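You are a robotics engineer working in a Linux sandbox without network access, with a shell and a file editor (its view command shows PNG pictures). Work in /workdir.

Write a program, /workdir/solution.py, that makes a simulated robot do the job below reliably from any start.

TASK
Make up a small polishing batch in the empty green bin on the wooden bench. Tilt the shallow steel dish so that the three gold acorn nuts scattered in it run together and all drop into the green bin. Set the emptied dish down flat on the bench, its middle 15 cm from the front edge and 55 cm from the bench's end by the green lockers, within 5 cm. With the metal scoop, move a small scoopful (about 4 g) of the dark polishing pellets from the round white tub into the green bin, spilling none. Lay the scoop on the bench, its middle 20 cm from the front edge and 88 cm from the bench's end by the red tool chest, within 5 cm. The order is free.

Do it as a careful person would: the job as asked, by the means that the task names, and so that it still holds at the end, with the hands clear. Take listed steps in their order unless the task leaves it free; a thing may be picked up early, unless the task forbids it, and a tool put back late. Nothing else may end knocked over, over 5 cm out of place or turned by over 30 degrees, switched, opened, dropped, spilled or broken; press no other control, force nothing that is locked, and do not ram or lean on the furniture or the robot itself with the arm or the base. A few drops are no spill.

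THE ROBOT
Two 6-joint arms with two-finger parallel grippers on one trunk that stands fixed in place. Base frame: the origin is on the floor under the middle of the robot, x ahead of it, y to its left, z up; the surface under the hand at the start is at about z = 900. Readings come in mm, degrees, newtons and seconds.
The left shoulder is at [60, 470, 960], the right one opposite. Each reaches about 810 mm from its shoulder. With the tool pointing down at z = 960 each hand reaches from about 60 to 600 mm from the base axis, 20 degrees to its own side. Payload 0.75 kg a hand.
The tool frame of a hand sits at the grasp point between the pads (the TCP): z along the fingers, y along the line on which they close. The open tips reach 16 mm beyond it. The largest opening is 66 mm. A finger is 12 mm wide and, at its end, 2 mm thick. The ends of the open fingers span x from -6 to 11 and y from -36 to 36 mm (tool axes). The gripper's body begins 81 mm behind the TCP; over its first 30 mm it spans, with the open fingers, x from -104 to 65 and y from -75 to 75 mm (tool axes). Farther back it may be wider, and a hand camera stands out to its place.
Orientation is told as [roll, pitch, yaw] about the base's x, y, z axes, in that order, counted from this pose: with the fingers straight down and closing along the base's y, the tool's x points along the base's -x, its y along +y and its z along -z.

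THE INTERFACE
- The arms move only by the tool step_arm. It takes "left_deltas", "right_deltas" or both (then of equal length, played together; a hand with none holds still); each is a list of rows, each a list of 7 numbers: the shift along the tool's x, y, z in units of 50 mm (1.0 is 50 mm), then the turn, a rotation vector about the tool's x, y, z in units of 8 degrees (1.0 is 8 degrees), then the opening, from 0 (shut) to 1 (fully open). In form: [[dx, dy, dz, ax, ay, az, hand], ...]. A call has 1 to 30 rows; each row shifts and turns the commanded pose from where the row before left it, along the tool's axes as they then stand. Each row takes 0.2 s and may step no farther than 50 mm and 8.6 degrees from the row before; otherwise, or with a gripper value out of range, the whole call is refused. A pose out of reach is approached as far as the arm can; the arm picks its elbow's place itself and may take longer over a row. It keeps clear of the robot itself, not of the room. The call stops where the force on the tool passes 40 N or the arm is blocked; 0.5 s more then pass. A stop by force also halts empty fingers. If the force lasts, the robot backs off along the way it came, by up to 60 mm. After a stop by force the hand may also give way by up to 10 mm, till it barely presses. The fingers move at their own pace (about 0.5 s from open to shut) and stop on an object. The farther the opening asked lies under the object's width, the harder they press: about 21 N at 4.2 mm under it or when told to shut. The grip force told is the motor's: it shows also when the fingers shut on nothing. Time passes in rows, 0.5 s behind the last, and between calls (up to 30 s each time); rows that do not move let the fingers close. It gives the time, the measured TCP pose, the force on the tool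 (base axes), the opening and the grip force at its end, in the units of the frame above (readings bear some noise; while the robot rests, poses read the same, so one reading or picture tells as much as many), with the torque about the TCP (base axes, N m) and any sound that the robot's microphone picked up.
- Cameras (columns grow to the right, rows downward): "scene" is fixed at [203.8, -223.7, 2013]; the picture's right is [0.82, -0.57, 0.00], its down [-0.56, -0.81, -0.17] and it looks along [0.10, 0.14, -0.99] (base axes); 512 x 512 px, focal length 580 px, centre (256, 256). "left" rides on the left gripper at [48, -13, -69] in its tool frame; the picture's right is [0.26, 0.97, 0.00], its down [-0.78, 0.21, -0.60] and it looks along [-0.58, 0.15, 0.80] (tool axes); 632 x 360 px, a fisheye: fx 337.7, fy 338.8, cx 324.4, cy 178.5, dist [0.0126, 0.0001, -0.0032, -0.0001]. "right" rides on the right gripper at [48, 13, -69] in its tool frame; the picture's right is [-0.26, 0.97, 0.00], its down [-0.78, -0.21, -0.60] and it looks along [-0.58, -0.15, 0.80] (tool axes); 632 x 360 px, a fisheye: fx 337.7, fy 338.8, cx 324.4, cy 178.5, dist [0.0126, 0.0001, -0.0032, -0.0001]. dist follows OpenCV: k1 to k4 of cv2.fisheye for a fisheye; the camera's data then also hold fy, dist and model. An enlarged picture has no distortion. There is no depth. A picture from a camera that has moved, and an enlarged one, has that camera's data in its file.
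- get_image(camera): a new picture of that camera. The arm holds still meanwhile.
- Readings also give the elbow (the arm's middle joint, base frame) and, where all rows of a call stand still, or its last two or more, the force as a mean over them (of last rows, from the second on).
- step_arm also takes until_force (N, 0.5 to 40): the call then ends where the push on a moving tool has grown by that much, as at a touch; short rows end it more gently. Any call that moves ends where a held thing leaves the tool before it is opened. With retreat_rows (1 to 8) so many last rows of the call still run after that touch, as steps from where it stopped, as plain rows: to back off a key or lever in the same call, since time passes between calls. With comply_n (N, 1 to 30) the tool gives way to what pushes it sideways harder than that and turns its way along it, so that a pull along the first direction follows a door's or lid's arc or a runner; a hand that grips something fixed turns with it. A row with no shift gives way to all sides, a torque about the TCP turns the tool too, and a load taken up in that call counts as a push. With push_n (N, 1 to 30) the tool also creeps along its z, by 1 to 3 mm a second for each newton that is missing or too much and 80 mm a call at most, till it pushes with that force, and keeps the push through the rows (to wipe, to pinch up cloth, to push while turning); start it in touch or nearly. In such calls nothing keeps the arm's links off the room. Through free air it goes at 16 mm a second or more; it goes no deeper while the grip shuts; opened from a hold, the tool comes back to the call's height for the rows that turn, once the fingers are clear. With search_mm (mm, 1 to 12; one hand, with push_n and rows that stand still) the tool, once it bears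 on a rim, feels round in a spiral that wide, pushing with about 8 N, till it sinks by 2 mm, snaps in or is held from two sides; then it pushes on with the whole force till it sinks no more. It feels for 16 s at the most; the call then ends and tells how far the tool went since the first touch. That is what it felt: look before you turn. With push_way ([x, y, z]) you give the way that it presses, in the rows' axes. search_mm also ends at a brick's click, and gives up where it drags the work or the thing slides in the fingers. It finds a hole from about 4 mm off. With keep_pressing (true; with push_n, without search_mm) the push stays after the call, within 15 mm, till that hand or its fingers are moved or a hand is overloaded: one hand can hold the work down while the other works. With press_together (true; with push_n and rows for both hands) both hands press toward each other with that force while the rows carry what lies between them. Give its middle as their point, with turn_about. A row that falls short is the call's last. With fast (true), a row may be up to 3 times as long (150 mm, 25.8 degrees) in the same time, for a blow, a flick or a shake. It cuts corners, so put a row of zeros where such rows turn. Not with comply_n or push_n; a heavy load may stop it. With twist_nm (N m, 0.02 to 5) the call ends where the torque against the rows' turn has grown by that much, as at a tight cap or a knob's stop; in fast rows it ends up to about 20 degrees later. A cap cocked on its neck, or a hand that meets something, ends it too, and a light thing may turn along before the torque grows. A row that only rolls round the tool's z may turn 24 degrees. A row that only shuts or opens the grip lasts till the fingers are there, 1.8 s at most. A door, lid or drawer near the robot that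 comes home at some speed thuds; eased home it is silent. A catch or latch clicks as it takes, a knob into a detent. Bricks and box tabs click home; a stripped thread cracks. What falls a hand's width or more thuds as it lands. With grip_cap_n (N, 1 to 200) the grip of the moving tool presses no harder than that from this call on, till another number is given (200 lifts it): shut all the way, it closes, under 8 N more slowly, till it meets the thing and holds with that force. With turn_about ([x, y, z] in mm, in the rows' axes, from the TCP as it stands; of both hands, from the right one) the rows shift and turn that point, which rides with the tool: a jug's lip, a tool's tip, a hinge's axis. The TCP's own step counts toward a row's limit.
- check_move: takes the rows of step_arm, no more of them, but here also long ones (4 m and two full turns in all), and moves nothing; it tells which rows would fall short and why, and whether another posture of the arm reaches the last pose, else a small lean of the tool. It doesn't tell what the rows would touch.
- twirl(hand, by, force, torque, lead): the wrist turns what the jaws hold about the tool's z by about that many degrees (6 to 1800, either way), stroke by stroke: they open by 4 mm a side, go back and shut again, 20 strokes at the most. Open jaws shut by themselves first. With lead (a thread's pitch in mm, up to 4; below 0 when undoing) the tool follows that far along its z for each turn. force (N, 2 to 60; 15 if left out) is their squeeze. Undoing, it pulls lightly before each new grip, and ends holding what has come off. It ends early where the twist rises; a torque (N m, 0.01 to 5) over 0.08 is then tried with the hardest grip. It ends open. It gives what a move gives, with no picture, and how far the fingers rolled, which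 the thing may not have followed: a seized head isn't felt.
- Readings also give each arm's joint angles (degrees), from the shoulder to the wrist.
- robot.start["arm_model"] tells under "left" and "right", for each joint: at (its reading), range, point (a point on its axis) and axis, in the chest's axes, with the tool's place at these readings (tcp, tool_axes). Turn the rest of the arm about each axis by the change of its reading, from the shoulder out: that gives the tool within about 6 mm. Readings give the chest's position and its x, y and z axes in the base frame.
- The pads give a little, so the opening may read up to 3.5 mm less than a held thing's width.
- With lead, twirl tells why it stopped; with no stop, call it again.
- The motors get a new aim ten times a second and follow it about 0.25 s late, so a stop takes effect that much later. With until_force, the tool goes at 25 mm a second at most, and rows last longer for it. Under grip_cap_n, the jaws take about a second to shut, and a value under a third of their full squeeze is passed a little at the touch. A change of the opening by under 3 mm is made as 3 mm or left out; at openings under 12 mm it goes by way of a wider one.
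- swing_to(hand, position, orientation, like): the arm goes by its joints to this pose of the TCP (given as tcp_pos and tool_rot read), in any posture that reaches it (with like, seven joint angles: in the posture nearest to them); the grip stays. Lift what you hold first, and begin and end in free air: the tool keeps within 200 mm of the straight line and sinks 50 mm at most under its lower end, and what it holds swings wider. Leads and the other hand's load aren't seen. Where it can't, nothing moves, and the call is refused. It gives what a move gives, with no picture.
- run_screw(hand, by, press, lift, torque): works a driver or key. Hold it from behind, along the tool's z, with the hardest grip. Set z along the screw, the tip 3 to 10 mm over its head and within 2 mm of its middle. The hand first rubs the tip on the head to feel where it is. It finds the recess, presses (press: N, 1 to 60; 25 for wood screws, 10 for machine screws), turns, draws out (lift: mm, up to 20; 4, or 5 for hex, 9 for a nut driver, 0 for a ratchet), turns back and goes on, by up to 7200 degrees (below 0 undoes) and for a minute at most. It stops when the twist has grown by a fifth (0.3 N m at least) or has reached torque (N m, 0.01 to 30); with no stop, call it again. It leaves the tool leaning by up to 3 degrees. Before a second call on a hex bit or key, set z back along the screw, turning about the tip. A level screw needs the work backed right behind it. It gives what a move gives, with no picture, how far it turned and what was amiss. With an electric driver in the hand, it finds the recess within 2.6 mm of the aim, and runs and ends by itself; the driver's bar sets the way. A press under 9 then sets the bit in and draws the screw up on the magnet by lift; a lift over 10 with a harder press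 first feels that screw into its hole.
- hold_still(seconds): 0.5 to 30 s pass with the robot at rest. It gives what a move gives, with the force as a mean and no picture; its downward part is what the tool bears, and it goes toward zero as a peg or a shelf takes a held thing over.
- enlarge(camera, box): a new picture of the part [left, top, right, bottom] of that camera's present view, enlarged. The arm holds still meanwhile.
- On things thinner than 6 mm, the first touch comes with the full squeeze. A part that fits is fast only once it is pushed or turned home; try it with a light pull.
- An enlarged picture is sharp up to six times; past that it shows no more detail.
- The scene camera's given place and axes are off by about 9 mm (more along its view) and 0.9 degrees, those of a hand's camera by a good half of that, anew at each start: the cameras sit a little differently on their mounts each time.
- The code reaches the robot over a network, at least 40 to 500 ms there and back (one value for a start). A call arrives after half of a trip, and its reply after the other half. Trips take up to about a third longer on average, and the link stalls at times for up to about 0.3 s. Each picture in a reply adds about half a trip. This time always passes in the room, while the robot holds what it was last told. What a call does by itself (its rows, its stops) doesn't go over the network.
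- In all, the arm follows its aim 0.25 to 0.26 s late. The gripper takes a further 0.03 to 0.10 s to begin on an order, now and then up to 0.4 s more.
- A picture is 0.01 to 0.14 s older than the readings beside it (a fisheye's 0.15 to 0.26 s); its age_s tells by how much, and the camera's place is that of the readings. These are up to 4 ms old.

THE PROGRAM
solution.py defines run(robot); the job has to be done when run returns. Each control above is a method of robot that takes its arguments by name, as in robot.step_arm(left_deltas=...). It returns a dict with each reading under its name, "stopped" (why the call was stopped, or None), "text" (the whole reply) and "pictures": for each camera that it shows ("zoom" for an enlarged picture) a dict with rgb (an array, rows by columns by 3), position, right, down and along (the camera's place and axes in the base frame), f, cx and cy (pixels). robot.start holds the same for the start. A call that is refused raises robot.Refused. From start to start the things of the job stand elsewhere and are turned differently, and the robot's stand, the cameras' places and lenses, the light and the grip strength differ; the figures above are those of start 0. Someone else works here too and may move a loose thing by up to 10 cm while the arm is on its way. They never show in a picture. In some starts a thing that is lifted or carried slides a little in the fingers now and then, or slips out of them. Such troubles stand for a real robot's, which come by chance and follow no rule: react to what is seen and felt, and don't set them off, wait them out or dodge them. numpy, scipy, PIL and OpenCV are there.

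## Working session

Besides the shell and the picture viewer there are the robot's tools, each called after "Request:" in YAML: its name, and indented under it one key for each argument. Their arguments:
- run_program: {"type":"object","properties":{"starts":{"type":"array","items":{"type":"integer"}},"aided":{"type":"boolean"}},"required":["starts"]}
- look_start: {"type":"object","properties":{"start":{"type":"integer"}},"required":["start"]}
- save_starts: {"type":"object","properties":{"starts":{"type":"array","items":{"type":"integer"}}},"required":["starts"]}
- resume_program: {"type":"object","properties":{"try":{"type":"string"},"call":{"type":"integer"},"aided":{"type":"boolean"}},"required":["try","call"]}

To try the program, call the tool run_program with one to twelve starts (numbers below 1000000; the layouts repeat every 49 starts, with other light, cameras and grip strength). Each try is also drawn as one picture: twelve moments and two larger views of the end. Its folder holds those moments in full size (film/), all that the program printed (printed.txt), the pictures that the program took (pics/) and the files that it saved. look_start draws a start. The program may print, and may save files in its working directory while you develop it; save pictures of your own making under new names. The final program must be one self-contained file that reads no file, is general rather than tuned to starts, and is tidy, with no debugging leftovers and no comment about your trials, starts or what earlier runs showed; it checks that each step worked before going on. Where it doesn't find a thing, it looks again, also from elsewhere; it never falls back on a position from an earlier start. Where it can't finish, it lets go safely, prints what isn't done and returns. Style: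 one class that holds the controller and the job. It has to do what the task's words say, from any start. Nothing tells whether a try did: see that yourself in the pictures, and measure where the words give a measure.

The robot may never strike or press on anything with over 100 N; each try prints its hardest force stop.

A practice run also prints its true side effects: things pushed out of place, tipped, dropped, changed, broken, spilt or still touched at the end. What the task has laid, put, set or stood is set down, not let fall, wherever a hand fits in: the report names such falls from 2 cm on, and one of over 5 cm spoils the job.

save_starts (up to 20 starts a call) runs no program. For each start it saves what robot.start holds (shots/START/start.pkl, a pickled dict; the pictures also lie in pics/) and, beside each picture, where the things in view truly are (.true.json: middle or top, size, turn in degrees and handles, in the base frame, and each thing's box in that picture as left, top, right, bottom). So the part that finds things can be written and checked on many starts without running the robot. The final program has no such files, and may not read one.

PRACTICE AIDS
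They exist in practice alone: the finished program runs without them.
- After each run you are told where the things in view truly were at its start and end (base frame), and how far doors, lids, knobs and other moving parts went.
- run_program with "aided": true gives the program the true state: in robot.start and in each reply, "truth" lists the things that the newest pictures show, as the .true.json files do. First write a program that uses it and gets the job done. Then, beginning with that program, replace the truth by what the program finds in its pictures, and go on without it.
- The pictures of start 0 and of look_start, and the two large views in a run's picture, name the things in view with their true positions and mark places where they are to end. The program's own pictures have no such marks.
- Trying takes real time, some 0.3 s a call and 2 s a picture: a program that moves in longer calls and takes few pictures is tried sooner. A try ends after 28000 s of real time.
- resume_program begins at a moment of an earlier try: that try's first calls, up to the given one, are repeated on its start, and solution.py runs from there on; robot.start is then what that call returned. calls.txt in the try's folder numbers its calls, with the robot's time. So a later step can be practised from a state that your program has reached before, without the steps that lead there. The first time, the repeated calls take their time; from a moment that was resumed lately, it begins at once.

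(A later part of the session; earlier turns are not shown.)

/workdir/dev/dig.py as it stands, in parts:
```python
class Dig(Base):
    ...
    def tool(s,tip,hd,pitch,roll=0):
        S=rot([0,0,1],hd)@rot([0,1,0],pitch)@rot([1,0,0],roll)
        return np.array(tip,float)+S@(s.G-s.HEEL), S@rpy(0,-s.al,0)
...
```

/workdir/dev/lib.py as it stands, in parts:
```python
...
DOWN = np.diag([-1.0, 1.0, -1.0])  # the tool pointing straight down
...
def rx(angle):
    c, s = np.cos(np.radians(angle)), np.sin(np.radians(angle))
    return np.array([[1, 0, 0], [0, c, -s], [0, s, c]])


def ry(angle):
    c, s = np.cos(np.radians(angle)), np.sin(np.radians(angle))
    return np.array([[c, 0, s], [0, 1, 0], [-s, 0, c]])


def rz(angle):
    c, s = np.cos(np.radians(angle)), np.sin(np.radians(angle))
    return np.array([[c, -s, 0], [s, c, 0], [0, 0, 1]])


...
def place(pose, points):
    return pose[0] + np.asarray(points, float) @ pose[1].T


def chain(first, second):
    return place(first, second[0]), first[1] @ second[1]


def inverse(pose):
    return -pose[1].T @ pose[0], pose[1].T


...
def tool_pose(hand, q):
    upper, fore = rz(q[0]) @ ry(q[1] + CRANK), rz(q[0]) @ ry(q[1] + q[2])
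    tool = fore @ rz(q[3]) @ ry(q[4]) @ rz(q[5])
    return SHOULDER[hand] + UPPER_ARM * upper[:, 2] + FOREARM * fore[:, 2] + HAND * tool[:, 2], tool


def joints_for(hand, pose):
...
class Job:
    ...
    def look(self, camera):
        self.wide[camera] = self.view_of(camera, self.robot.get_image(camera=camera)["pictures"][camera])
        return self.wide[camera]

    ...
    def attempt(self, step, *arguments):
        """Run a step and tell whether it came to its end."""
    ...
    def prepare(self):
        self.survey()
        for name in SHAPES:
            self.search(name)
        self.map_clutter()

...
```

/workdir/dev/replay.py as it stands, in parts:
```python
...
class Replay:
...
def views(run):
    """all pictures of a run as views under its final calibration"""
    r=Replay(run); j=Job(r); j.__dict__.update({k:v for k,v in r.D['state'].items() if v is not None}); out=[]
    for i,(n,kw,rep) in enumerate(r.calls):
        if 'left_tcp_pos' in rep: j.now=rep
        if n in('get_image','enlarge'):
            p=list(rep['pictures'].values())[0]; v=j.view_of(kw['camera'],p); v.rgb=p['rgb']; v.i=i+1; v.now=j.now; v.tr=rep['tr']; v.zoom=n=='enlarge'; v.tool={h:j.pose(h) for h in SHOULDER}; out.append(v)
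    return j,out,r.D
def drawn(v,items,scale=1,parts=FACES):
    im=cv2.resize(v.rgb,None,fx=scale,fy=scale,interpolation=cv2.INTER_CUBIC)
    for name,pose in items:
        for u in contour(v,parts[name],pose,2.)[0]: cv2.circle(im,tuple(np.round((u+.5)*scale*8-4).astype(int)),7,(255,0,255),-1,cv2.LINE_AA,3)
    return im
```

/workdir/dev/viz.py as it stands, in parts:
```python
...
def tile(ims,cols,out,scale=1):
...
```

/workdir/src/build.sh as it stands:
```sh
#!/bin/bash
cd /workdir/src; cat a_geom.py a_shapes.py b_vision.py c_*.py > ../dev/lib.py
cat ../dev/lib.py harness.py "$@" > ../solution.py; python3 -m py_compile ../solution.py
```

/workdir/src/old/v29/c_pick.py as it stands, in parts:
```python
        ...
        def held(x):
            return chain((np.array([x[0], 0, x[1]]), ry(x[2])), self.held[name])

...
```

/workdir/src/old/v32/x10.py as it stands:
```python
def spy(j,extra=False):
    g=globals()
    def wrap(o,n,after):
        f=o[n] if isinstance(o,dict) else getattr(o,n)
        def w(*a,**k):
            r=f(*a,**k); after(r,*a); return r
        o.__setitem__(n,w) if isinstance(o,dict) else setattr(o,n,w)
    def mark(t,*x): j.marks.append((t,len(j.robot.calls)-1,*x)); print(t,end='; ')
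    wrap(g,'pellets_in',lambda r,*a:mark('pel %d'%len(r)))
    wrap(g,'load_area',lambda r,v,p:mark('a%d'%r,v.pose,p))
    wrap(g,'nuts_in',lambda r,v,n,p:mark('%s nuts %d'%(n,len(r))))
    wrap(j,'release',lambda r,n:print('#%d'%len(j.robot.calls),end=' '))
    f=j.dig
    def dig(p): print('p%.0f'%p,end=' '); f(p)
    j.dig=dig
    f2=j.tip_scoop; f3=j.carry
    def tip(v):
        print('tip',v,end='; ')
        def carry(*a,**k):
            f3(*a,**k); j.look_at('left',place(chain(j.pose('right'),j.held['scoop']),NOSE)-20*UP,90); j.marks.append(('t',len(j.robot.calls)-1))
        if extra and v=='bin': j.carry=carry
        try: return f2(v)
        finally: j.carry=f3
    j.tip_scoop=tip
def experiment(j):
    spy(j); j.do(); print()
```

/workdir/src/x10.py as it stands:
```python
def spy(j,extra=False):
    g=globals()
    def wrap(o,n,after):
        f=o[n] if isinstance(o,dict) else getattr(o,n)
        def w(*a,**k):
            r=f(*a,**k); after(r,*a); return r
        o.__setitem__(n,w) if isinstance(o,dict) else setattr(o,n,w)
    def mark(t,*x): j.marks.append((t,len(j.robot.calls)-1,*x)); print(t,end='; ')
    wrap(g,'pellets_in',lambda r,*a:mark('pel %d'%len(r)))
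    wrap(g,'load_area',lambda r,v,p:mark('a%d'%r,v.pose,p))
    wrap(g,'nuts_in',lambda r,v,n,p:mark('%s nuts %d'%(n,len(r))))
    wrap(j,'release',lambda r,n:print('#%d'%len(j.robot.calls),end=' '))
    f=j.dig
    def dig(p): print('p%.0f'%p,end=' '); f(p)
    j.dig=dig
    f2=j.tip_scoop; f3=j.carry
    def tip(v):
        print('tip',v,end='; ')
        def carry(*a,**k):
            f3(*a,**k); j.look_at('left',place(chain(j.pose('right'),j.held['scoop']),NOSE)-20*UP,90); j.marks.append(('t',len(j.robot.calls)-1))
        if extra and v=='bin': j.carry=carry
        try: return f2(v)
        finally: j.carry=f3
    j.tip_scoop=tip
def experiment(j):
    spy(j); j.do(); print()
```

View /workdir/dev/m.png

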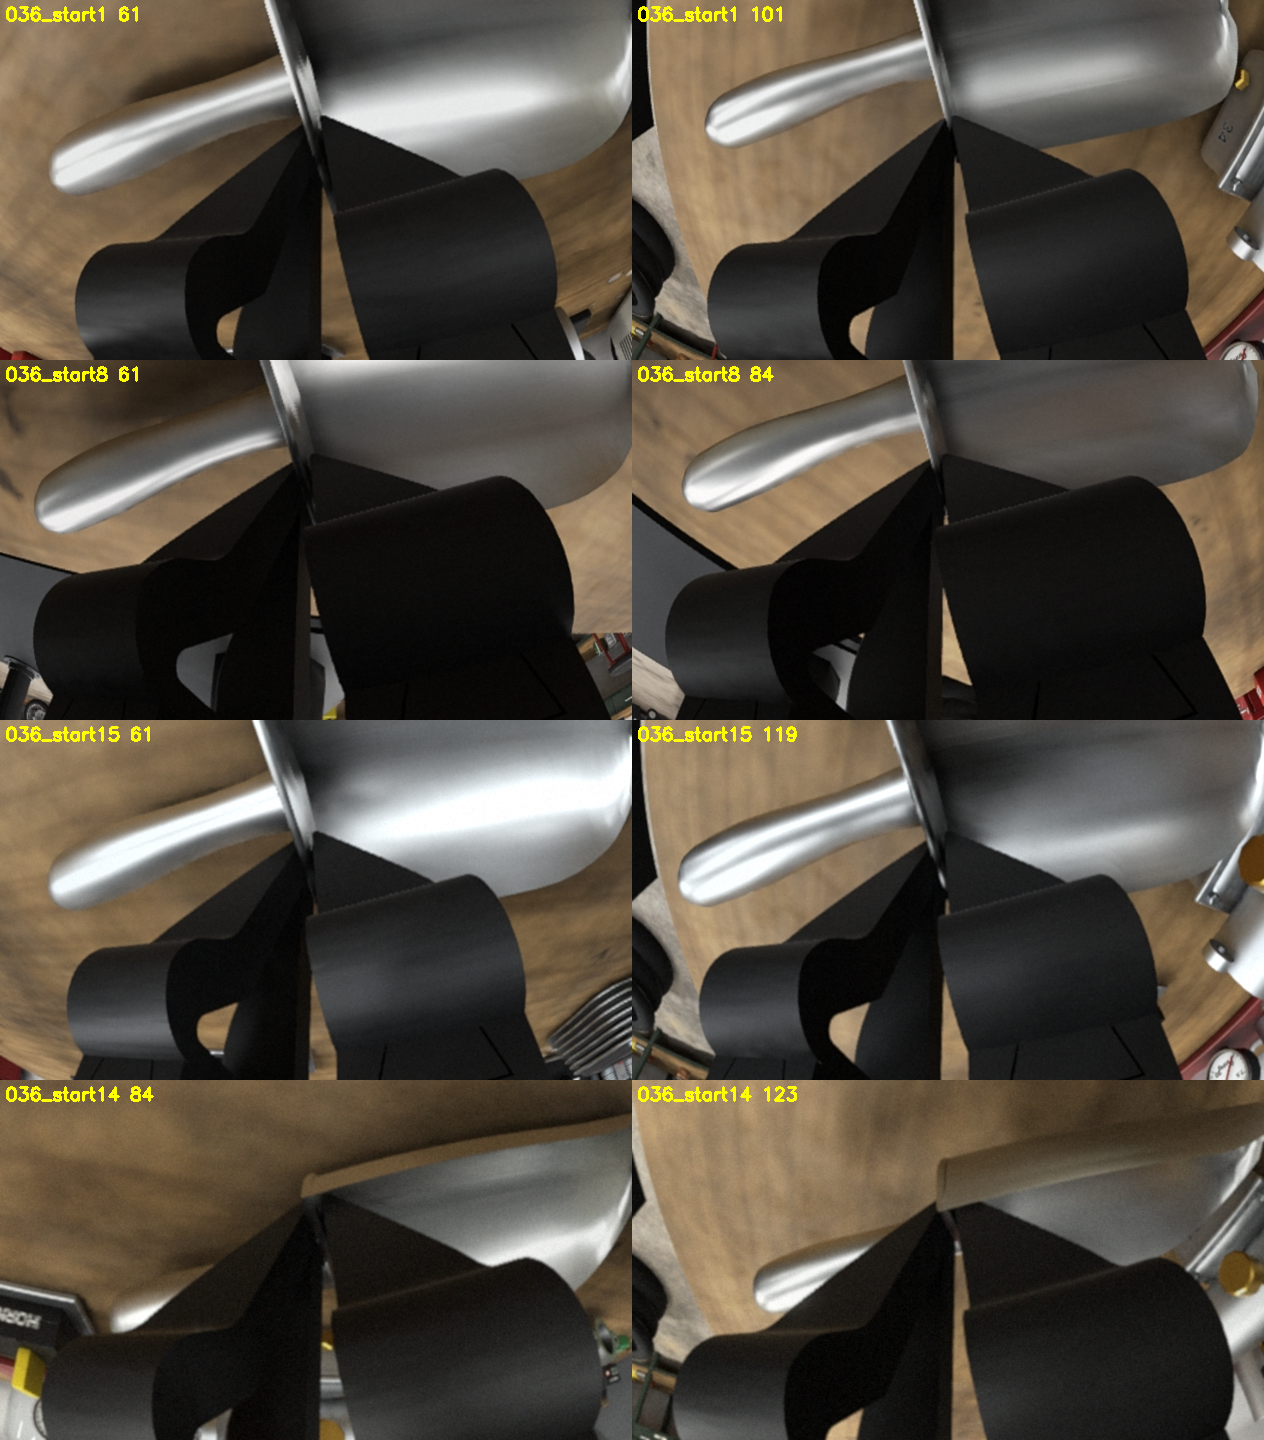

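```bash
cd /workdir/dev; cat > u3.py <<'E'
from replay import *
import sys,glob,os
for pat in sys.argv[1:]:
  for run in sorted(os.path.basename(p) for p in glob.glob('/workdir/runs/'+pat)):
    if not os.path.exists('/workdir/runs/%s/log.pkl'%run): continue
    D=Replay(run).D; z=D['state']['zero']['right']; out=[]; seq=[]
    def flush(end):
        if len(seq)>1:
            d=np.array(seq)[:,2]-seq[0][2]
            out.append('<'+' '.join('%d'%v for v in d[1:4])+' .. '+' '.join('%d'%v for v in d[4:][3::4])+' n%d %s>'%(len(seq),end))
        seq.clear()
    for i,(n,kw,rep) in enumerate(D['calls']):
        if n!='step_arm': continue
        t=rep['tr'].get('flour scoop')
        if not(1<rep['right_width']<6 and rep['right_grip_force']>5):
            flush('DROP' if 'left the tool' in (rep.get('stopped') or '') or rep['right_width']<1 else ''); continue
        if not t: continue
        r,p,y=rep['right_tool_rot']; pose=tool_pose('right',joints_for('right',(np.array(rep['right_tcp_pos']),rz(y)@ry(p)@rx(r)@DOWN))+z)
        seq.append(place(inverse(pose),t[0]['centre'])); g=rep['right_grip_force']
    print(run,'%.0fN'%g,' '.join(out))
E
python3 u3.py '029*' '03*'
```

```text
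029_start16 33N <0 ..  n2 DROP> <0 0 1 .. 1 -1 n15 >
029_start24 22N <0 0 4 .. 3 4 2 n18 > <1 0 5 .. 5 4 n15 > <0 1 7 .. 5 6 1 n16 >
029_start33 27N <0 0 0 ..  n7 > <0 0 -1 .. -2 -1 0 n18 > <0 0 0 .. -1 -1 0 n17 > <0 0 -1 .. -1 0 0 n16 > <0 0 -2 .. -2 -2 0 n16 > <0 0 -1 .. 0 -1 0 n16 > <0 0 -1 .. -2 -2 0 n17 > <0 0 -1 .. -2 -2 0 n17 > <0 0 -1 .. -2 -2 0 n18 > <0 0 -1 .. -1 0 n15 >
029_start48 33N <0 0 5 .. 4 1 n14 > <0 20 34 .. 37 32 31 n16 > <0 0 4 .. 5 9 2 n17 > <0 0 4 .. 3 15 n15 > <0 0 7 .. 5 4 n15 > <0 0 5 .. 6 6 1 n17 > <0 0 5 .. 5 6 n14 > <0 0 5 .. 6 3 0 n16 > <1 1 5 .. 7 8 3 n17 > <0 0 8 .. 9 9 8 n16 >
029_start6 28N <5 5 2 .. 1 2 4 n17 > <1 0 -2 .. -3 -3 0 n18 > <0 -1 -3 .. -5 -4 0 n18 >
029_start7 33N <0 0 1 .. 3 2 n15 > <0 0 2 .. 1 9 n15 >
030_start16 33N <0 17 21 .. 23 24 n15 >
030_start2 26N <0 ..  n2 DROP> <0 0 1 .. 1 2 n15 >
030_start21 24N <0 2 3 .. 5 6 6 n16 > <0 0 -1 .. -1 4 4 n17 >
030_start33 27N <0 0 0 .. 0 0 n15 > <0 0 -1 .. -1 -2 0 n16 > <0 0 -1 .. 0 0 n15 > <0 0 -1 .. -1 0 n15 > <0 0 -1 .. -1 0 n15 >
030_start34 22N <0 1 1 .. 1 0 n15 >
030_start39 33N <0 0 5 .. 7 12 1 n16 > <0 0 3 .. 3 0 n15 >
030_start48 33N <0 1 ..  n3 DROP> <0 -1 4 .. 4 5 n15 > <0 1 7 .. 6 0 n15 >
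030_start6 28N <0 1 -2 .. -1 0 1 n16 > <0 0 -1 .. -1 -2 -2 n19 > <0 -3 -3 .. -2 0 0 n16 > <0 0 -2 .. -2 0 -5 n17 > <0 0 1 ..  n7 >
031_start0 22N <0 0 2 .. 2 1 2 5 4 4 4 5 5 5 4 7 8 7 11 10 15 15 14 13 n84 >
031_start18 33N <0 0 0 .. 1 2 1 2 1 1 1 4 4 4 5 5 6 6 6 5 6 7 6 15 n85 >
031_start21 24N <0 0 1 .. -1 5 4 4 5 5 7 7 9 9 10 14 15 16 16 16 16 16 19 12 n84 >
031_start34 22N <1 1 3 .. 0 0 0 0 0 0 0 0 0 0 0 0 0 0 0 0 1 0 4 0 n85 >
031_start39 33N <0 0 7 .. 4 9 1 n18 >
031_start6 28N <0 0 -2 .. -3 -1 -2 -3 -2 -2 -3 -2 -2 -3 -2 -2 -2 -1 -1 -2 -1 -1 0 2 n84 >
032_start0 21N <0 0 2 .. 2 2 3 7 5 8 n30 > <0 0 2 .. 2 1 2 n18 >
032_start11 33N <0 0 0 .. 8 12 10 10 15 n26 >
032_start18 33N <0 0 0 .. -1 2 3 3 4 5 5 7 7 7 9 n49 >
032_start2 26N <0 0 1 .. 0 4 4 2 6 6 9 10 n37 >
032_start21 24N <0 0 0 .. -3 -2 0 1 7 8 n30 >
032_start28 24N 
032_start34 22N <0 0 3 .. 1 1 0 0 0 0 0 0 0 0 1 1 4 0 n61 >
032_start6 28N <0 0 -1 .. -2 -1 -2 -2 -1 -1 -2 -1 -1 -1 1 n48 >
033_start1 29N <0 0 2 .. 2 3 6 6 9 11 n31 >
033_start10 33N <0 0 0 .. 0 1 0 n19 >
033_start12 24N <0 0 3 .. 2 2 2 4 0 n25 >
033_start18 33N <0 0 0 .. 0 0 0 -1 0 n25 > <0 0 -1 .. -1 0 0 -1 -1 0 0 0 1 1 n44 >
033_start2 26N <0 1 0 .. 0 2 5 4 7 16 n31 >
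033_start28 33N <0 0 5 .. 9 9 9 8 12 14 n31 > <0 ..  n2 DROP> <0 2 5 .. 7 9 15 17 18 20 22 19 n39 DROP>
033_start3 33N <0 0 -5 .. -7 -5 -6 -7 -5 -6 -7 -3 0 n43 >
033_start48 33N <0 0 4 .. 7 9 10 10 9 9 11 7 -1 n43 >
033_start5 33N <0 0 0 .. -1 0 -2 0 1 1 n28 >
033_start6 28N <0 0 -1 .. -3 -2 -1 -2 -2 -1 -3 -1 -1 -2 0 n50 >
033_start7 33N <1 0 1 .. 3 4 2 6 16 15 17 16 16 16 21 n49 >
033_start8 33N <0 21 28 .. 26 26 19 20 27 22 24 24 22 23 22 n49 >
034_start48 33N 
035_start1 29N <0 2 3 .. 3 9 11 11 13 15 15 15 15 15 17 16 n55 >
035_start11 32N <0 0 1 .. 0 2 2 n19 >
035_start13 33N <0 0 5 .. 5 6 5 6 8 8 n31 >
035_start28 33N <0 0 6 .. 3 3 3 9 15 16 15 11 12 11 17 17 19 30 25 n66 >
035_start7 33N <0 0 -1 .. -1 -1 1 1 4 11 13 18 25 27 23 27 n54 >
035_start8 33N <0 0 14 .. 14 16 13 12 15 11 10 n32 >
036_start1 29N <0 21 29 .. 27 28 25 20 23 24 n30 >
036_start14 33N <0 0 7 .. 4 6 9 7 10 7 n29 >
036_start15 29N <0 0 -2 .. -1 -3 -2 -1 -2 -2 -1 -1 1 n42 > <0 0 -2 .. -2 -2 -3 -2 -2 -2 0 1 n36 >
036_start27 26N <0 0 -1 .. 0 -1 9 n17 >
036_start28 33N <16 17 21 .. 17 n11 DROP>
036_start45 24N <0 0 0 .. -2 -3 0 0 0 n24 >
036_start7 34N <1 ..  n2 DROP> <0 0 0 .. -2 6 9 7 17 21 17 24 25 n41 >
036_start8 32N <0 0 8 .. 10 18 15 n19 >
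```

```bash
cd /workdir/src; cat x12.py x14.py; cat > x16.py <<'E'
def experiment(j):
    spy(j); f=j.dig; f2=j.take; g=globals(); la=g['load_area']; fb=j.bring
    def snap(t): j.look('right'); j.marks.append((t,len(j.robot.calls)-1,j.held['scoop']))
    def take(n,gr): f2(n,gr); snap('Lift')
    def bring(n,p):
        fb(n,p)
        if p[1][2,2]<0.7: snap('Shown')
    def load(v,p): r=la(v,p); snap('Shown'); return r
    j.take=take; j.bring=bring; g['load_area']=load
    j.prepare(); j.attempt(j.add_pellets); print()
E
./build.sh x10.py x16.py
```

```text
def experiment(j):
    spy(j,True); j.prepare(); j.attempt(j.add_pellets); print()
def experiment(j):
    spy(j); g=globals(); la=g['load_area']; tk=j.take
    def extra(tag):
        j.look('right'); j.marks.append((tag,len(j.robot.calls)-1,j.held['scoop']))
    def load(v,p):
        r=la(v,p); extra('R'); j.look_at('left',p[0],140); return r
    def take(n,gr):
        tk(n,gr); extra('T')
    g['load_area']=load; j.take=take
    j.prepare(); j.attempt(j.add_pellets); print()
```

Request:
run_program:
  starts: [7,28,1,8,14,2,21,48]
  aided: true

```text
start 7: the program ran to its end; ended at 520 s after 232 calls; force stops 0; side effects: none; picture: runs/037_start7/film.png
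truly, at the start (base frame, mm): parts dish middle [420.0, 200.0, 912.0], turned 0.0 degrees; finished bin middle [420.0, 30.0, 930.0], turned 90.0 degrees; tarnished acorn nut middle [390.0, 220.0, 919.0], turned 0.0 degrees; tarnished acorn nut middle [420.0, 175.0, 919.0], turned 0.0 degrees; tarnished acorn nut middle [450.0, 220.0, 919.0], turned 0.0 degrees; main bench top top [680.0, -200.0, 900.0], turned -90.0 degrees; flour scoop middle [374.0, -342.0, 921.0], turned -141.0 degrees; tub of tumbling media middle [349.0, -127.0, 940.0], turned -88.0 degrees; idle screw middle [599.0, -350.0, 970.0], turned to 0.0 degrees (shut 0.0, open 180.0); carburettor top middle [650.0, -350.0, 1025.0], turned -90.0 degrees; new spark plug middle [640.0, 460.0, 944.0], turned 0.0 degrees; used spark plug middle [640.0, 420.0, 944.0], turned 0.0 degrees; sooty spark plug middle [640.0, 380.0, 944.0], turned 0.0 degrees; horn fuse middle [650.0, -514.0, 937.0], turned -90.0 degrees; bearing drawer middle [440.0, -444.0, 767.0], slid to 0.0 (shut 0.0, open 304.0); choke knob middle [678.0, -388.0, 998.0], slid to -0.0 (shut 0.0, open 15.0)
truly, at the end (base frame, mm): parts dish middle [420.0, 200.0, 912.0], turned 0.0 degrees; finished bin middle [420.0, 30.0, 930.0], turned 90.0 degrees; tarnished acorn nut middle [390.0, 220.0, 919.0], turned 0.0 degrees; tarnished acorn nut middle [420.0, 175.0, 919.0], turned 0.0 degrees; tarnished acorn nut middle [450.0, 220.0, 919.0], turned 0.0 degrees; main bench top top [680.0, -200.0, 900.0], turned -90.0 degrees; flour scoop middle [476.0, -357.0, 921.0], turned -135.0 degrees; tub of tumbling media middle [351.0, -128.0, 940.0], turned -87.0 degrees
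truly, parts that move: idle screw turns from 0 (shut) to 180 (open) degrees: 0 at the start, 0 to 0 on the way, 0 at the end; bearing drawer slides from 0 (shut) to 304 (open) mm: 0 at the start, 0 to 0 on the way, 0 at the end; choke knob slides from 0 (shut) to 15 (open) mm: -0 at the start, -0 to -0 on the way, -0 at the end; relay drawer slides from 0 (shut) to 304 (open) mm: 0 at the start, 0 to 0 on the way, 0 at the end; fuse drawer slides from 0 (shut) to 304 (open) mm: 0 at the start, 0 to 0 on the way, 0 at the end; supply switch turns from 0 (shut) to 50 (open) degrees: -0 at the start, -0 to -0 on the way, -0 at the end; voltage dial turns from 0 (shut) to 180 (open) degrees: 0 at the start, 0 to 0 on the way, 0 at the end
pel 0; Interrupted: the scoop has been moved
#58 pel 0; p14 a135; p6 a157; p8 a157; p11 a194; p3 a188; tip bin; #153 pel 6; p2 a26; p3 a28; p6 a128; tip bin; #228 pel 10;

start 28: the program ran to its end; ended at 367 s after 175 calls; force stops 0; side effects: none; picture: runs/037_start28/film.png
truly, at the start (base frame, mm): parts dish middle [370.0, 250.0, 912.0], turned 0.0 degrees; finished bin middle [299.0, 91.0, 930.0], turned -96.0 degrees; tarnished acorn nut middle [340.0, 270.0, 919.0], turned 0.0 degrees; tarnished acorn nut middle [370.0, 225.0, 919.0], turned 0.0 degrees; tarnished acorn nut middle [400.0, 270.0, 919.0], turned 0.0 degrees; main bench top top [630.0, -150.0, 900.0], turned -90.0 degrees; flour scoop middle [318.0, -357.0, 921.0], turned 54.0 degrees; tub of tumbling media middle [376.0, -79.0, 940.0], turned -177.0 degrees; idle screw middle [549.0, -300.0, 970.0], turned to 0.0 degrees (shut 0.0, open 180.0); used spark plug middle [590.0, 470.0, 944.0], turned 0.0 degrees; sooty spark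 plug middle [590.0, 430.0, 944.0], turned 0.0 degrees; new spark plug middle [590.0, 510.0, 944.0], turned 0.0 degrees; horn fuse middle [600.0, -464.0, 937.0], turned -90.0 degrees; carburettor top middle [600.0, -300.0, 1025.0], turned -90.0 degrees; lamp fuse middle [600.0, -510.0, 937.0], turned -90.0 degrees; fan fuse middle [600.0, -556.0, 937.0], turned -90.0 degrees
truly, at the end (base frame, mm): parts dish middle [370.0, 250.0, 912.0], turned 0.0 degrees; finished bin middle [299.0, 91.0, 930.0], turned -96.0 degrees; tarnished acorn nut middle [340.0, 270.0, 919.0], turned 0.0 degrees; tarnished acorn nut middle [370.0, 225.0, 919.0], turned 0.0 degrees; tarnished acorn nut middle [400.0, 270.0, 919.0], turned 0.0 degrees; main bench top top [630.0, -150.0, 900.0], turned -90.0 degrees; flour scoop middle [432.0, -321.0, 921.0], turned -136.0 degrees; tub of tumbling media middle [376.0, -79.0, 940.0], turned -177.0 degrees
truly, parts that move: idle screw turns from 0 (shut) to 180 (open) degrees: 0 at the start, 0 to 0 on the way, 0 at the end; choke knob slides from 0 (shut) to 15 (open) mm: -0 at the start, -0 to -0 on the way, -0 at the end; bearing drawer slides from 0 (shut) to 304 (open) mm: 0 at the start, 0 to 0 on the way, 0 at the end; remote button slides from 0 (shut) to 5 (open) mm: -0 at the start, -0 to -0 on the way, -0 at the end; fuse drawer slides from 0 (shut) to 304 (open) mm: 0 at the start, 0 to 0 on the way, 0 at the end; voltage dial turns from 0 (shut) to 180 (open) degrees: 0 at the start, 0 to 0 on the way, 0 at the end
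pel 0; STOP 65 row 6 (right hand): the held thing left the tool; the comma
Interrupted: the scoop is not in the hand
#69 pel 0; Interrupted: the scoop has been moved
#96 pel 0; p14 a100; p8 a223; p1 a296; tip bin; #171 pel 10;

start 1: the program ran to its end; ended at 185 s after 106 calls; force stops 0; side effects: none; picture: runs/037_start1/film.png
truly, at the start (base frame, mm): parts dish middle [470.0, 150.0, 912.0], turned 0.0 degrees; finished bin middle [452.0, 5.0, 930.0], turned -89.0 degrees; tarnished acorn nut middle [440.0, 170.0, 919.0], turned 0.0 degrees; tarnished acorn nut middle [470.0, 125.0, 919.0], turned 0.0 degrees; tarnished acorn nut middle [500.0, 170.0, 919.0], turned 0.0 degrees; main bench top top [730.0, -250.0, 900.0], turned -90.0 degrees; flour scoop middle [481.0, -399.0, 921.0], turned -105.0 degrees; tub of tumbling media middle [483.0, -163.0, 940.0], turned -170.0 degrees; idle screw middle [649.0, -400.0, 970.0], turned to 0.0 degrees (shut 0.0, open 180.0); carburettor top middle [700.0, -400.0, 1025.0], turned -90.0 degrees; relay drawer middle [490.0, 483.0, 767.0], slid to 0.0 (shut 0.0, open 304.0); bearing drawer middle [490.0, -494.0, 767.0], slid to 0.0 (shut 0.0, open 304.0); hex bolt middle [630.0, 650.0, 924.0], turned 17.0 degrees
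truly, at the end (base frame, mm): parts dish middle [470.0, 150.0, 912.0], turned 0.0 degrees; finished bin middle [452.0, 5.0, 930.0], turned -89.0 degrees; tarnished acorn nut middle [440.0, 170.0, 919.0], turned 0.0 degrees; tarnished acorn nut middle [470.0, 125.0, 919.0], turned 0.0 degrees; tarnished acorn nut middle [500.0, 170.0, 919.0], turned 0.0 degrees; main bench top top [730.0, -250.0, 900.0], turned -90.0 degrees; flour scoop middle [531.0, -420.0, 921.0], turned -150.0 degrees; tub of tumbling media middle [483.0, -163.0, 940.0], turned -170.0 degrees
truly, parts that move: idle screw turns from 0 (shut) to 180 (open) degrees: 0 at the start, 0 to 0 on the way, 0 at the end; relay drawer slides from 0 (shut) to 304 (open) mm: 0 at the start, 0 to 0 on the way, 0 at the end; bearing drawer slides from 0 (shut) to 304 (open) mm: 0 at the start, 0 to 0 on the way, 0 at the end; choke knob slides from 0 (shut) to 15 (open) mm: -0 at the start, -0 to -0 on the way, -0 at the end; voltage dial turns from 0 (shut) to 180 (open) degrees: 0 at the start, 0 to 0 on the way, 0 at the end; fuse drawer slides from 0 (shut) to 304 (open) mm: 0 at the start, 0 to 0 on the way, 0 at the end; supply switch turns from 0 (shut) to 50 (open) degrees: -0 at the start, -0 to -0 on the way, -0 at the end
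pel 0; p14 a32; p15 a307; tip bin; #102 pel 8;

start 8: the program ran to its end; ended at 202 s after 107 calls; force stops 0; side effects: none; picture: runs/037_start8/film.png
truly, at the start (base frame, mm): parts dish middle [420.0, 200.0, 912.0], turned 0.0 degrees; finished bin middle [392.0, 42.0, 930.0], turned 102.0 degrees; tarnished acorn nut middle [390.0, 220.0, 919.0], turned 0.0 degrees; tarnished acorn nut middle [420.0, 175.0, 919.0], turned 0.0 degrees; tarnished acorn nut middle [450.0, 220.0, 919.0], turned 0.0 degrees; main bench top top [680.0, -200.0, 900.0], turned -90.0 degrees; flour scoop middle [417.0, -442.0, 921.0], turned 121.0 degrees; tub of tumbling media middle [431.0, -141.0, 940.0], turned 92.0 degrees; idle screw middle [599.0, -350.0, 970.0], turned to 0.0 degrees (shut 0.0, open 180.0); carburettor top middle [650.0, -350.0, 1025.0], turned -90.0 degrees; new spark plug middle [640.0, 460.0, 944.0], turned 0.0 degrees; used spark plug middle [640.0, 420.0, 944.0], turned 0.0 degrees; horn fuse middle [650.0, -514.0, 937.0], turned -90.0 degrees; sooty spark plug middle [640.0, 380.0, 944.0], turned 0.0 degrees; bearing drawer middle [440.0, -444.0, 767.0], slid to 0.0 (shut 0.0, open 304.0); choke knob middle [678.0, -388.0, 998.0], slid to -0.0 (shut 0.0, open 15.0)
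truly, at the end (base frame, mm): parts dish middle [420.0, 200.0, 912.0], turned 0.0 degrees; finished bin middle [392.0, 42.0, 930.0], turned 102.0 degrees; tarnished acorn nut middle [390.0, 220.0, 919.0], turned 0.0 degrees; tarnished acorn nut middle [420.0, 175.0, 919.0], turned 0.0 degrees; tarnished acorn nut middle [450.0, 220.0, 919.0], turned 0.0 degrees; main bench top top [680.0, -200.0, 900.0], turned -90.0 degrees; flour scoop middle [481.0, -365.0, 921.0], turned 150.0 degrees; tub of tumbling media middle [432.0, -142.0, 940.0], turned 92.0 degrees
truly, parts that move: idle screw turns from 0 (shut) to 180 (open) degrees: 0 at the start, 0 to 0 on the way, 0 at the end; bearing drawer slides from 0 (shut) to 304 (open) mm: 0 at the start, 0 to 0 on the way, 0 at the end; choke knob slides from 0 (shut) to 15 (open) mm: -0 at the start, -0 to -0 on the way, -0 at the end; relay drawer slides from 0 (shut) to 304 (open) mm: 0 at the start, 0 to 0 on the way, 0 at the end; fuse drawer slides from 0 (shut) to 304 (open) mm: 0 at the start, 0 to 0 on the way, 0 at the end; voltage dial turns from 0 (shut) to 180 (open) degrees: 0 at the start, 0 to 0 on the way, 0 at the end; supply switch turns from 0 (shut) to 50 (open) degrees: -0 at the start, -0 to -0 on the way, -0 at the end
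pel 0; p14 a233; p1 a297; tip bin; #103 pel 8;

start 14: the program ran to its end; ended at 193 s after 105 calls; force stops 0; side effects: none; picture: runs/037_start14/film.png
truly, at the start (base frame, mm): parts dish middle [470.0, 150.0, 912.0], turned 0.0 degrees; finished bin middle [454.0, -27.0, 930.0], turned 84.0 degrees; tarnished acorn nut middle [440.0, 170.0, 919.0], turned 0.0 degrees; tarnished acorn nut middle [470.0, 125.0, 919.0], turned 0.0 degrees; tarnished acorn nut middle [500.0, 170.0, 919.0], turned 0.0 degrees; main bench top top [730.0, -250.0, 900.0], turned -90.0 degrees; flour scoop middle [544.0, -456.0, 921.0], turned -55.0 degrees; tub of tumbling media middle [428.0, -210.0, 940.0], turned -2.0 degrees; relay drawer middle [490.0, 483.0, 767.0], slid to 0.0 (shut 0.0, open 304.0); hex bolt middle [630.0, 650.0, 924.0], turned 17.0 degrees
truly, at the end (base frame, mm): parts dish middle [470.0, 150.0, 912.0], turned 0.0 degrees; finished bin middle [454.0, -27.0, 930.0], turned 84.0 degrees; tarnished acorn nut middle [440.0, 170.0, 919.0], turned 0.0 degrees; tarnished acorn nut middle [470.0, 125.0, 919.0], turned 0.0 degrees; tarnished acorn nut middle [500.0, 170.0, 919.0], turned 0.0 degrees; main bench top top [730.0, -250.0, 900.0], turned -90.0 degrees; flour scoop middle [531.0, -412.0, 921.0], turned -150.0 degrees; tub of tumbling media middle [428.0, -210.0, 940.0], turned -2.0 degrees
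truly, parts that move: relay drawer slides from 0 (shut) to 304 (open) mm: 0 at the start, 0 to 0 on the way, 0 at the end; idle screw turns from 0 (shut) to 180 (open) degrees: 0 at the start, 0 to 0 on the way, 0 at the end; bearing drawer slides from 0 (shut) to 304 (open) mm: 0 at the start, 0 to 0 on the way, 0 at the end; choke knob slides from 0 (shut) to 15 (open) mm: -0 at the start, -0 to -0 on the way, -0 at the end; fuse drawer slides from 0 (shut) to 304 (open) mm: 0 at the start, 0 to 0 on the way, 0 at the end; voltage dial turns from 0 (shut) to 180 (open) degrees: 0 at the start, 0 to 0 on the way, 0 at the end
pel 0; p14 a216; p2 a333; tip bin; #101 pel 10;

start 2: the program ran to its end; ended at 282 s after 136 calls; force stops 0; side effects: none; picture: runs/037_start2/film.png
truly, at the start (base frame, mm): parts dish middle [470.0, 250.0, 912.0], turned 0.0 degrees; finished bin middle [418.0, 83.0, 930.0], turned -77.0 degrees; tarnished acorn nut middle [440.0, 270.0, 919.0], turned 0.0 degrees; tarnished acorn nut middle [470.0, 225.0, 919.0], turned 0.0 degrees; tarnished acorn nut middle [500.0, 270.0, 919.0], turned 0.0 degrees; main bench top top [730.0, -150.0, 900.0], turned -90.0 degrees; flour scoop middle [511.0, -379.0, 921.0], turned -41.0 degrees; tub of tumbling media middle [456.0, -106.0, 940.0], turned 85.0 degrees; idle screw middle [649.0, -300.0, 970.0], turned to 0.0 degrees (shut 0.0, open 180.0); bearing drawer middle [490.0, -394.0, 767.0], slid to 0.0 (shut 0.0, open 304.0); used spark plug middle [690.0, 470.0, 944.0], turned 0.0 degrees; new spark plug middle [690.0, 510.0, 944.0], turned 0.0 degrees; relay drawer middle [490.0, 583.0, 767.0], slid to 0.0 (shut 0.0, open 304.0); sooty spark plug middle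 [690.0, 430.0, 944.0], turned 0.0 degrees
truly, at the end (base frame, mm): parts dish middle [470.0, 250.0, 912.0], turned 0.0 degrees; finished bin middle [418.0, 83.0, 930.0], turned -77.0 degrees; tarnished acorn nut middle [440.0, 270.0, 919.0], turned 0.0 degrees; tarnished acorn nut middle [470.0, 225.0, 919.0], turned 0.0 degrees; tarnished acorn nut middle [500.0, 270.0, 919.0], turned 0.0 degrees; main bench top top [730.0, -150.0, 900.0], turned -90.0 degrees; flour scoop middle [522.0, -310.0, 921.0], turned -150.0 degrees; tub of tumbling media middle [456.0, -106.0, 940.0], turned 85.0 degrees
truly, parts that move: idle screw turns from 0 (shut) to 180 (open) degrees: 0 at the start, 0 to 0 on the way, 0 at the end; bearing drawer slides from 0 (shut) to 304 (open) mm: 0 at the start, 0 to 0 on the way, 0 at the end; relay drawer slides from 0 (shut) to 304 (open) mm: 0 at the start, 0 to 0 on the way, 0 at the end; choke knob slides from 0 (shut) to 15 (open) mm: -0 at the start, -0 to -0 on the way, -0 at the end; fuse drawer slides from 0 (shut) to 304 (open) mm: 0 at the start, 0 to 0 on the way, 0 at the end; voltage dial turns from 0 (shut) to 180 (open) degrees: 0 at the start, 0 to 0 on the way, 0 at the end; supply switch turns from 0 (shut) to 50 (open) degrees: -0 at the start, -0 to -0 on the way, -0 at the end
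pel 0; p14 a29; p15 a137; p6 a230; p1 a214; p5 a362; tip bin; #132 pel 11;

start 21: the program ran to its end; ended at 289 s after 155 calls; force stops 0; side effects: none; picture: runs/037_start21/film.png
truly, at the start (base frame, mm): parts dish middle [370.0, 200.0, 912.0], turned 0.0 degrees; finished bin middle [370.0, 30.0, 930.0], turned 90.0 degrees; tarnished acorn nut middle [340.0, 220.0, 919.0], turned 0.0 degrees; tarnished acorn nut middle [370.0, 175.0, 919.0], turned 0.0 degrees; tarnished acorn nut middle [400.0, 220.0, 919.0], turned 0.0 degrees; main bench top top [630.0, -200.0, 900.0], turned -90.0 degrees; flour scoop middle [410.0, -384.0, 921.0], turned -27.0 degrees; tub of tumbling media middle [297.0, -134.0, 940.0], turned 2.0 degrees; idle screw middle [549.0, -350.0, 970.0], turned to 0.0 degrees (shut 0.0, open 180.0); carburettor top middle [600.0, -350.0, 1025.0], turned -90.0 degrees; new spark plug middle [590.0, 460.0, 944.0], turned 0.0 degrees; used spark plug middle [590.0, 420.0, 944.0], turned 0.0 degrees; horn fuse middle [600.0, -514.0, 937.0], turned -90.0 degrees; choke knob middle [628.0, -388.0, 998.0], slid to -0.0 (shut 0.0, open 15.0); sooty spark plug middle [590.0, 380.0, 944.0], turned 0.0 degrees; lamp fuse middle [600.0, -560.0, 937.0], turned -90.0 degrees
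truly, at the end (base frame, mm): parts dish middle [370.0, 200.0, 912.0], turned 0.0 degrees; finished bin middle [370.0, 30.0, 930.0], turned 90.0 degrees; tarnished acorn nut middle [340.0, 220.0, 919.0], turned 0.0 degrees; tarnished acorn nut middle [370.0, 175.0, 919.0], turned 0.0 degrees; tarnished acorn nut middle [400.0, 220.0, 919.0], turned 0.0 degrees; main bench top top [630.0, -200.0, 900.0], turned -90.0 degrees; flour scoop middle [410.0, -363.0, 921.0], turned -180.0 degrees; tub of tumbling media middle [297.0, -134.0, 940.0], turned 2.0 degrees
truly, parts that move: idle screw turns from 0 (shut) to 180 (open) degrees: 0 at the start, 0 to 0 on the way, 0 at the end; choke knob slides from 0 (shut) to 15 (open) mm: -0 at the start, -0 to -0 on the way, -0 at the end; remote button slides from 0 (shut) to 5 (open) mm: -0 at the start, -0 to -0 on the way, -0 at the end; fuse drawer slides from 0 (shut) to 304 (open) mm: 0 at the start, 0 to 0 on the way, 0 at the end; supply switch turns from 0 (shut) to 50 (open) degrees: -0 at the start, -0 to -0 on the way, -0 at the end; bearing drawer slides from 0 (shut) to 304 (open) mm: 0 at the start, 0 to 0 on the way, 0 at the end; voltage dial turns from 0 (shut) to 180 (open) degrees: 0 at the start, 0 to 0 on the way, 0 at the end
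pel 0; STOP 64 row 5 (right hand): the held thing left the tool; the comma
Interrupted: the scoop is not in the hand
#68 pel 0; p14 a117; p7 a189; p3 a232; p1 a315; tip bin; #151 pel 8;

start 48: the program ran to its end; ended at 164 s after 97 calls; force stops 0; side effects: none; picture: runs/037_start48/film.png
truly, at the start (base frame, mm): parts dish middle [470.0, 250.0, 912.0], turned 0.0 degrees; finished bin middle [470.0, 80.0, 930.0], turned 90.0 degrees; tarnished acorn nut middle [440.0, 270.0, 919.0], turned 0.0 degrees; tarnished acorn nut middle [470.0, 225.0, 919.0], turned 0.0 degrees; tarnished acorn nut middle [500.0, 270.0, 919.0], turned 0.0 degrees; main bench top top [730.0, -150.0, 900.0], turned -90.0 degrees; flour scoop middle [438.0, -337.0, 921.0], turned 41.0 degrees; tub of tumbling media middle [405.0, -88.0, 940.0], turned -93.0 degrees; idle screw middle [649.0, -300.0, 970.0], turned to 0.0 degrees (shut 0.0, open 180.0); bearing drawer middle [490.0, -394.0, 767.0], slid to 0.0 (shut 0.0, open 304.0); used spark plug middle [690.0, 470.0, 944.0], turned 0.0 degrees; sooty spark plug middle [690.0, 430.0, 944.0], turned 0.0 degrees; new spark plug middle [690.0, 510.0, 944.0], turned 0.0 degrees; relay drawer middle [490.0, 583.0, 767.0], slid to 0.0 (shut 0.0, open 304.0)
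truly, at the end (base frame, mm): parts dish middle [470.0, 250.0, 912.0], turned 0.0 degrees; finished bin middle [470.0, 80.0, 930.0], turned 90.0 degrees; tarnished acorn nut middle [440.0, 270.0, 919.0], turned 0.0 degrees; tarnished acorn nut middle [470.0, 225.0, 919.0], turned 0.0 degrees; tarnished acorn nut middle [500.0, 270.0, 919.0], turned 0.0 degrees; main bench top top [730.0, -150.0, 900.0], turned -90.0 degrees; flour scoop middle [530.0, -308.0, 921.0], turned -150.0 degrees; tub of tumbling media middle [405.0, -88.0, 940.0], turned -93.0 degrees
truly, parts that move: idle screw turns from 0 (shut) to 180 (open) degrees: 0 at the start, 0 to 0 on the way, 0 at the end; bearing drawer slides from 0 (shut) to 304 (open) mm: 0 at the start, 0 to 0 on the way, 0 at the end; relay drawer slides from 0 (shut) to 304 (open) mm: 0 at the start, 0 to 0 on the way, 0 at the end; choke knob slides from 0 (shut) to 15 (open) mm: -0 at the start, -0 to -0 on the way, -0 at the end; fuse drawer slides from 0 (shut) to 304 (open) mm: 0 at the start, 0 to 0 on the way, 0 at the end; supply switch turns from 0 (shut) to 50 (open) degrees: -0 at the start, -0 to -0 on the way, -0 at the end; voltage dial turns from 0 (shut) to 180 (open) degrees: 0 at the start, 0 to 0 on the way, 0 at the end
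pel 0; p14 a248; tip bin; #93 pel 7;
```

```bash
cd /workdir/dev; python3 u3.py '037*'; cat > u4.py <<'E'
from replay import *
import sys,os
ims=[]
for run in sys.argv[1:]:
    j,vs,D=views(run); by={v.i:v for v in vs}
    ms=[m for m in D['marks'] if m[0] in('Lift','Shown')]
    first=[k for k,m in enumerate(ms) if m[0]=='Lift'][0]; sel=[ms[first],ms[first+1]]
    k=first+1
    while k+1<len(ms) and ms[k+1][0]=='Shown': k+=1
    sel.append(ms[k])
    for m in sel:
        v=by[m[1]+1]; im=drawn(v,[('scoop',chain(v.tool['right'],m[2]))]); cv2.putText(im,'%s %d'%(run,v.i),(5,20),0,.6,(255,255,0),2); ims.append(im)
if os.path.exists('m.png'): os.remove('m.png')
tile(ims,3,'m.png',0.8)
E
python3 u4.py 037_start7 037_start28 037_start14 037_start2 037_start21
```

```text
037_start1 30N <0 0 4 .. 7 9 9 17 22 n24 >
037_start14 33N <0 0 5 .. 2 6 17 8 n23 >
037_start2 25N <0 0 4 .. 9 8 11 10 9 11 11 10 12 n42 >
037_start21 24N <0 ..  n2 DROP> <0 0 -2 .. -1 -4 -2 0 -1 0 5 n35 >
037_start28 33N <0 ..  n2 DROP> <0 0 3 .. 2 1 4 4 3 4 n30 >
037_start48 33N <0 0 7 .. 5 10 9 n18 >
037_start7 33N <0 0 -2 .. -2 0 -1 -2 2 1 0 2 2 n41 > <2 2 1 .. 6 12 10 10 11 11 n30 >
037_start8 33N <-1 0 12 .. 12 10 10 16 10 n25 >
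```

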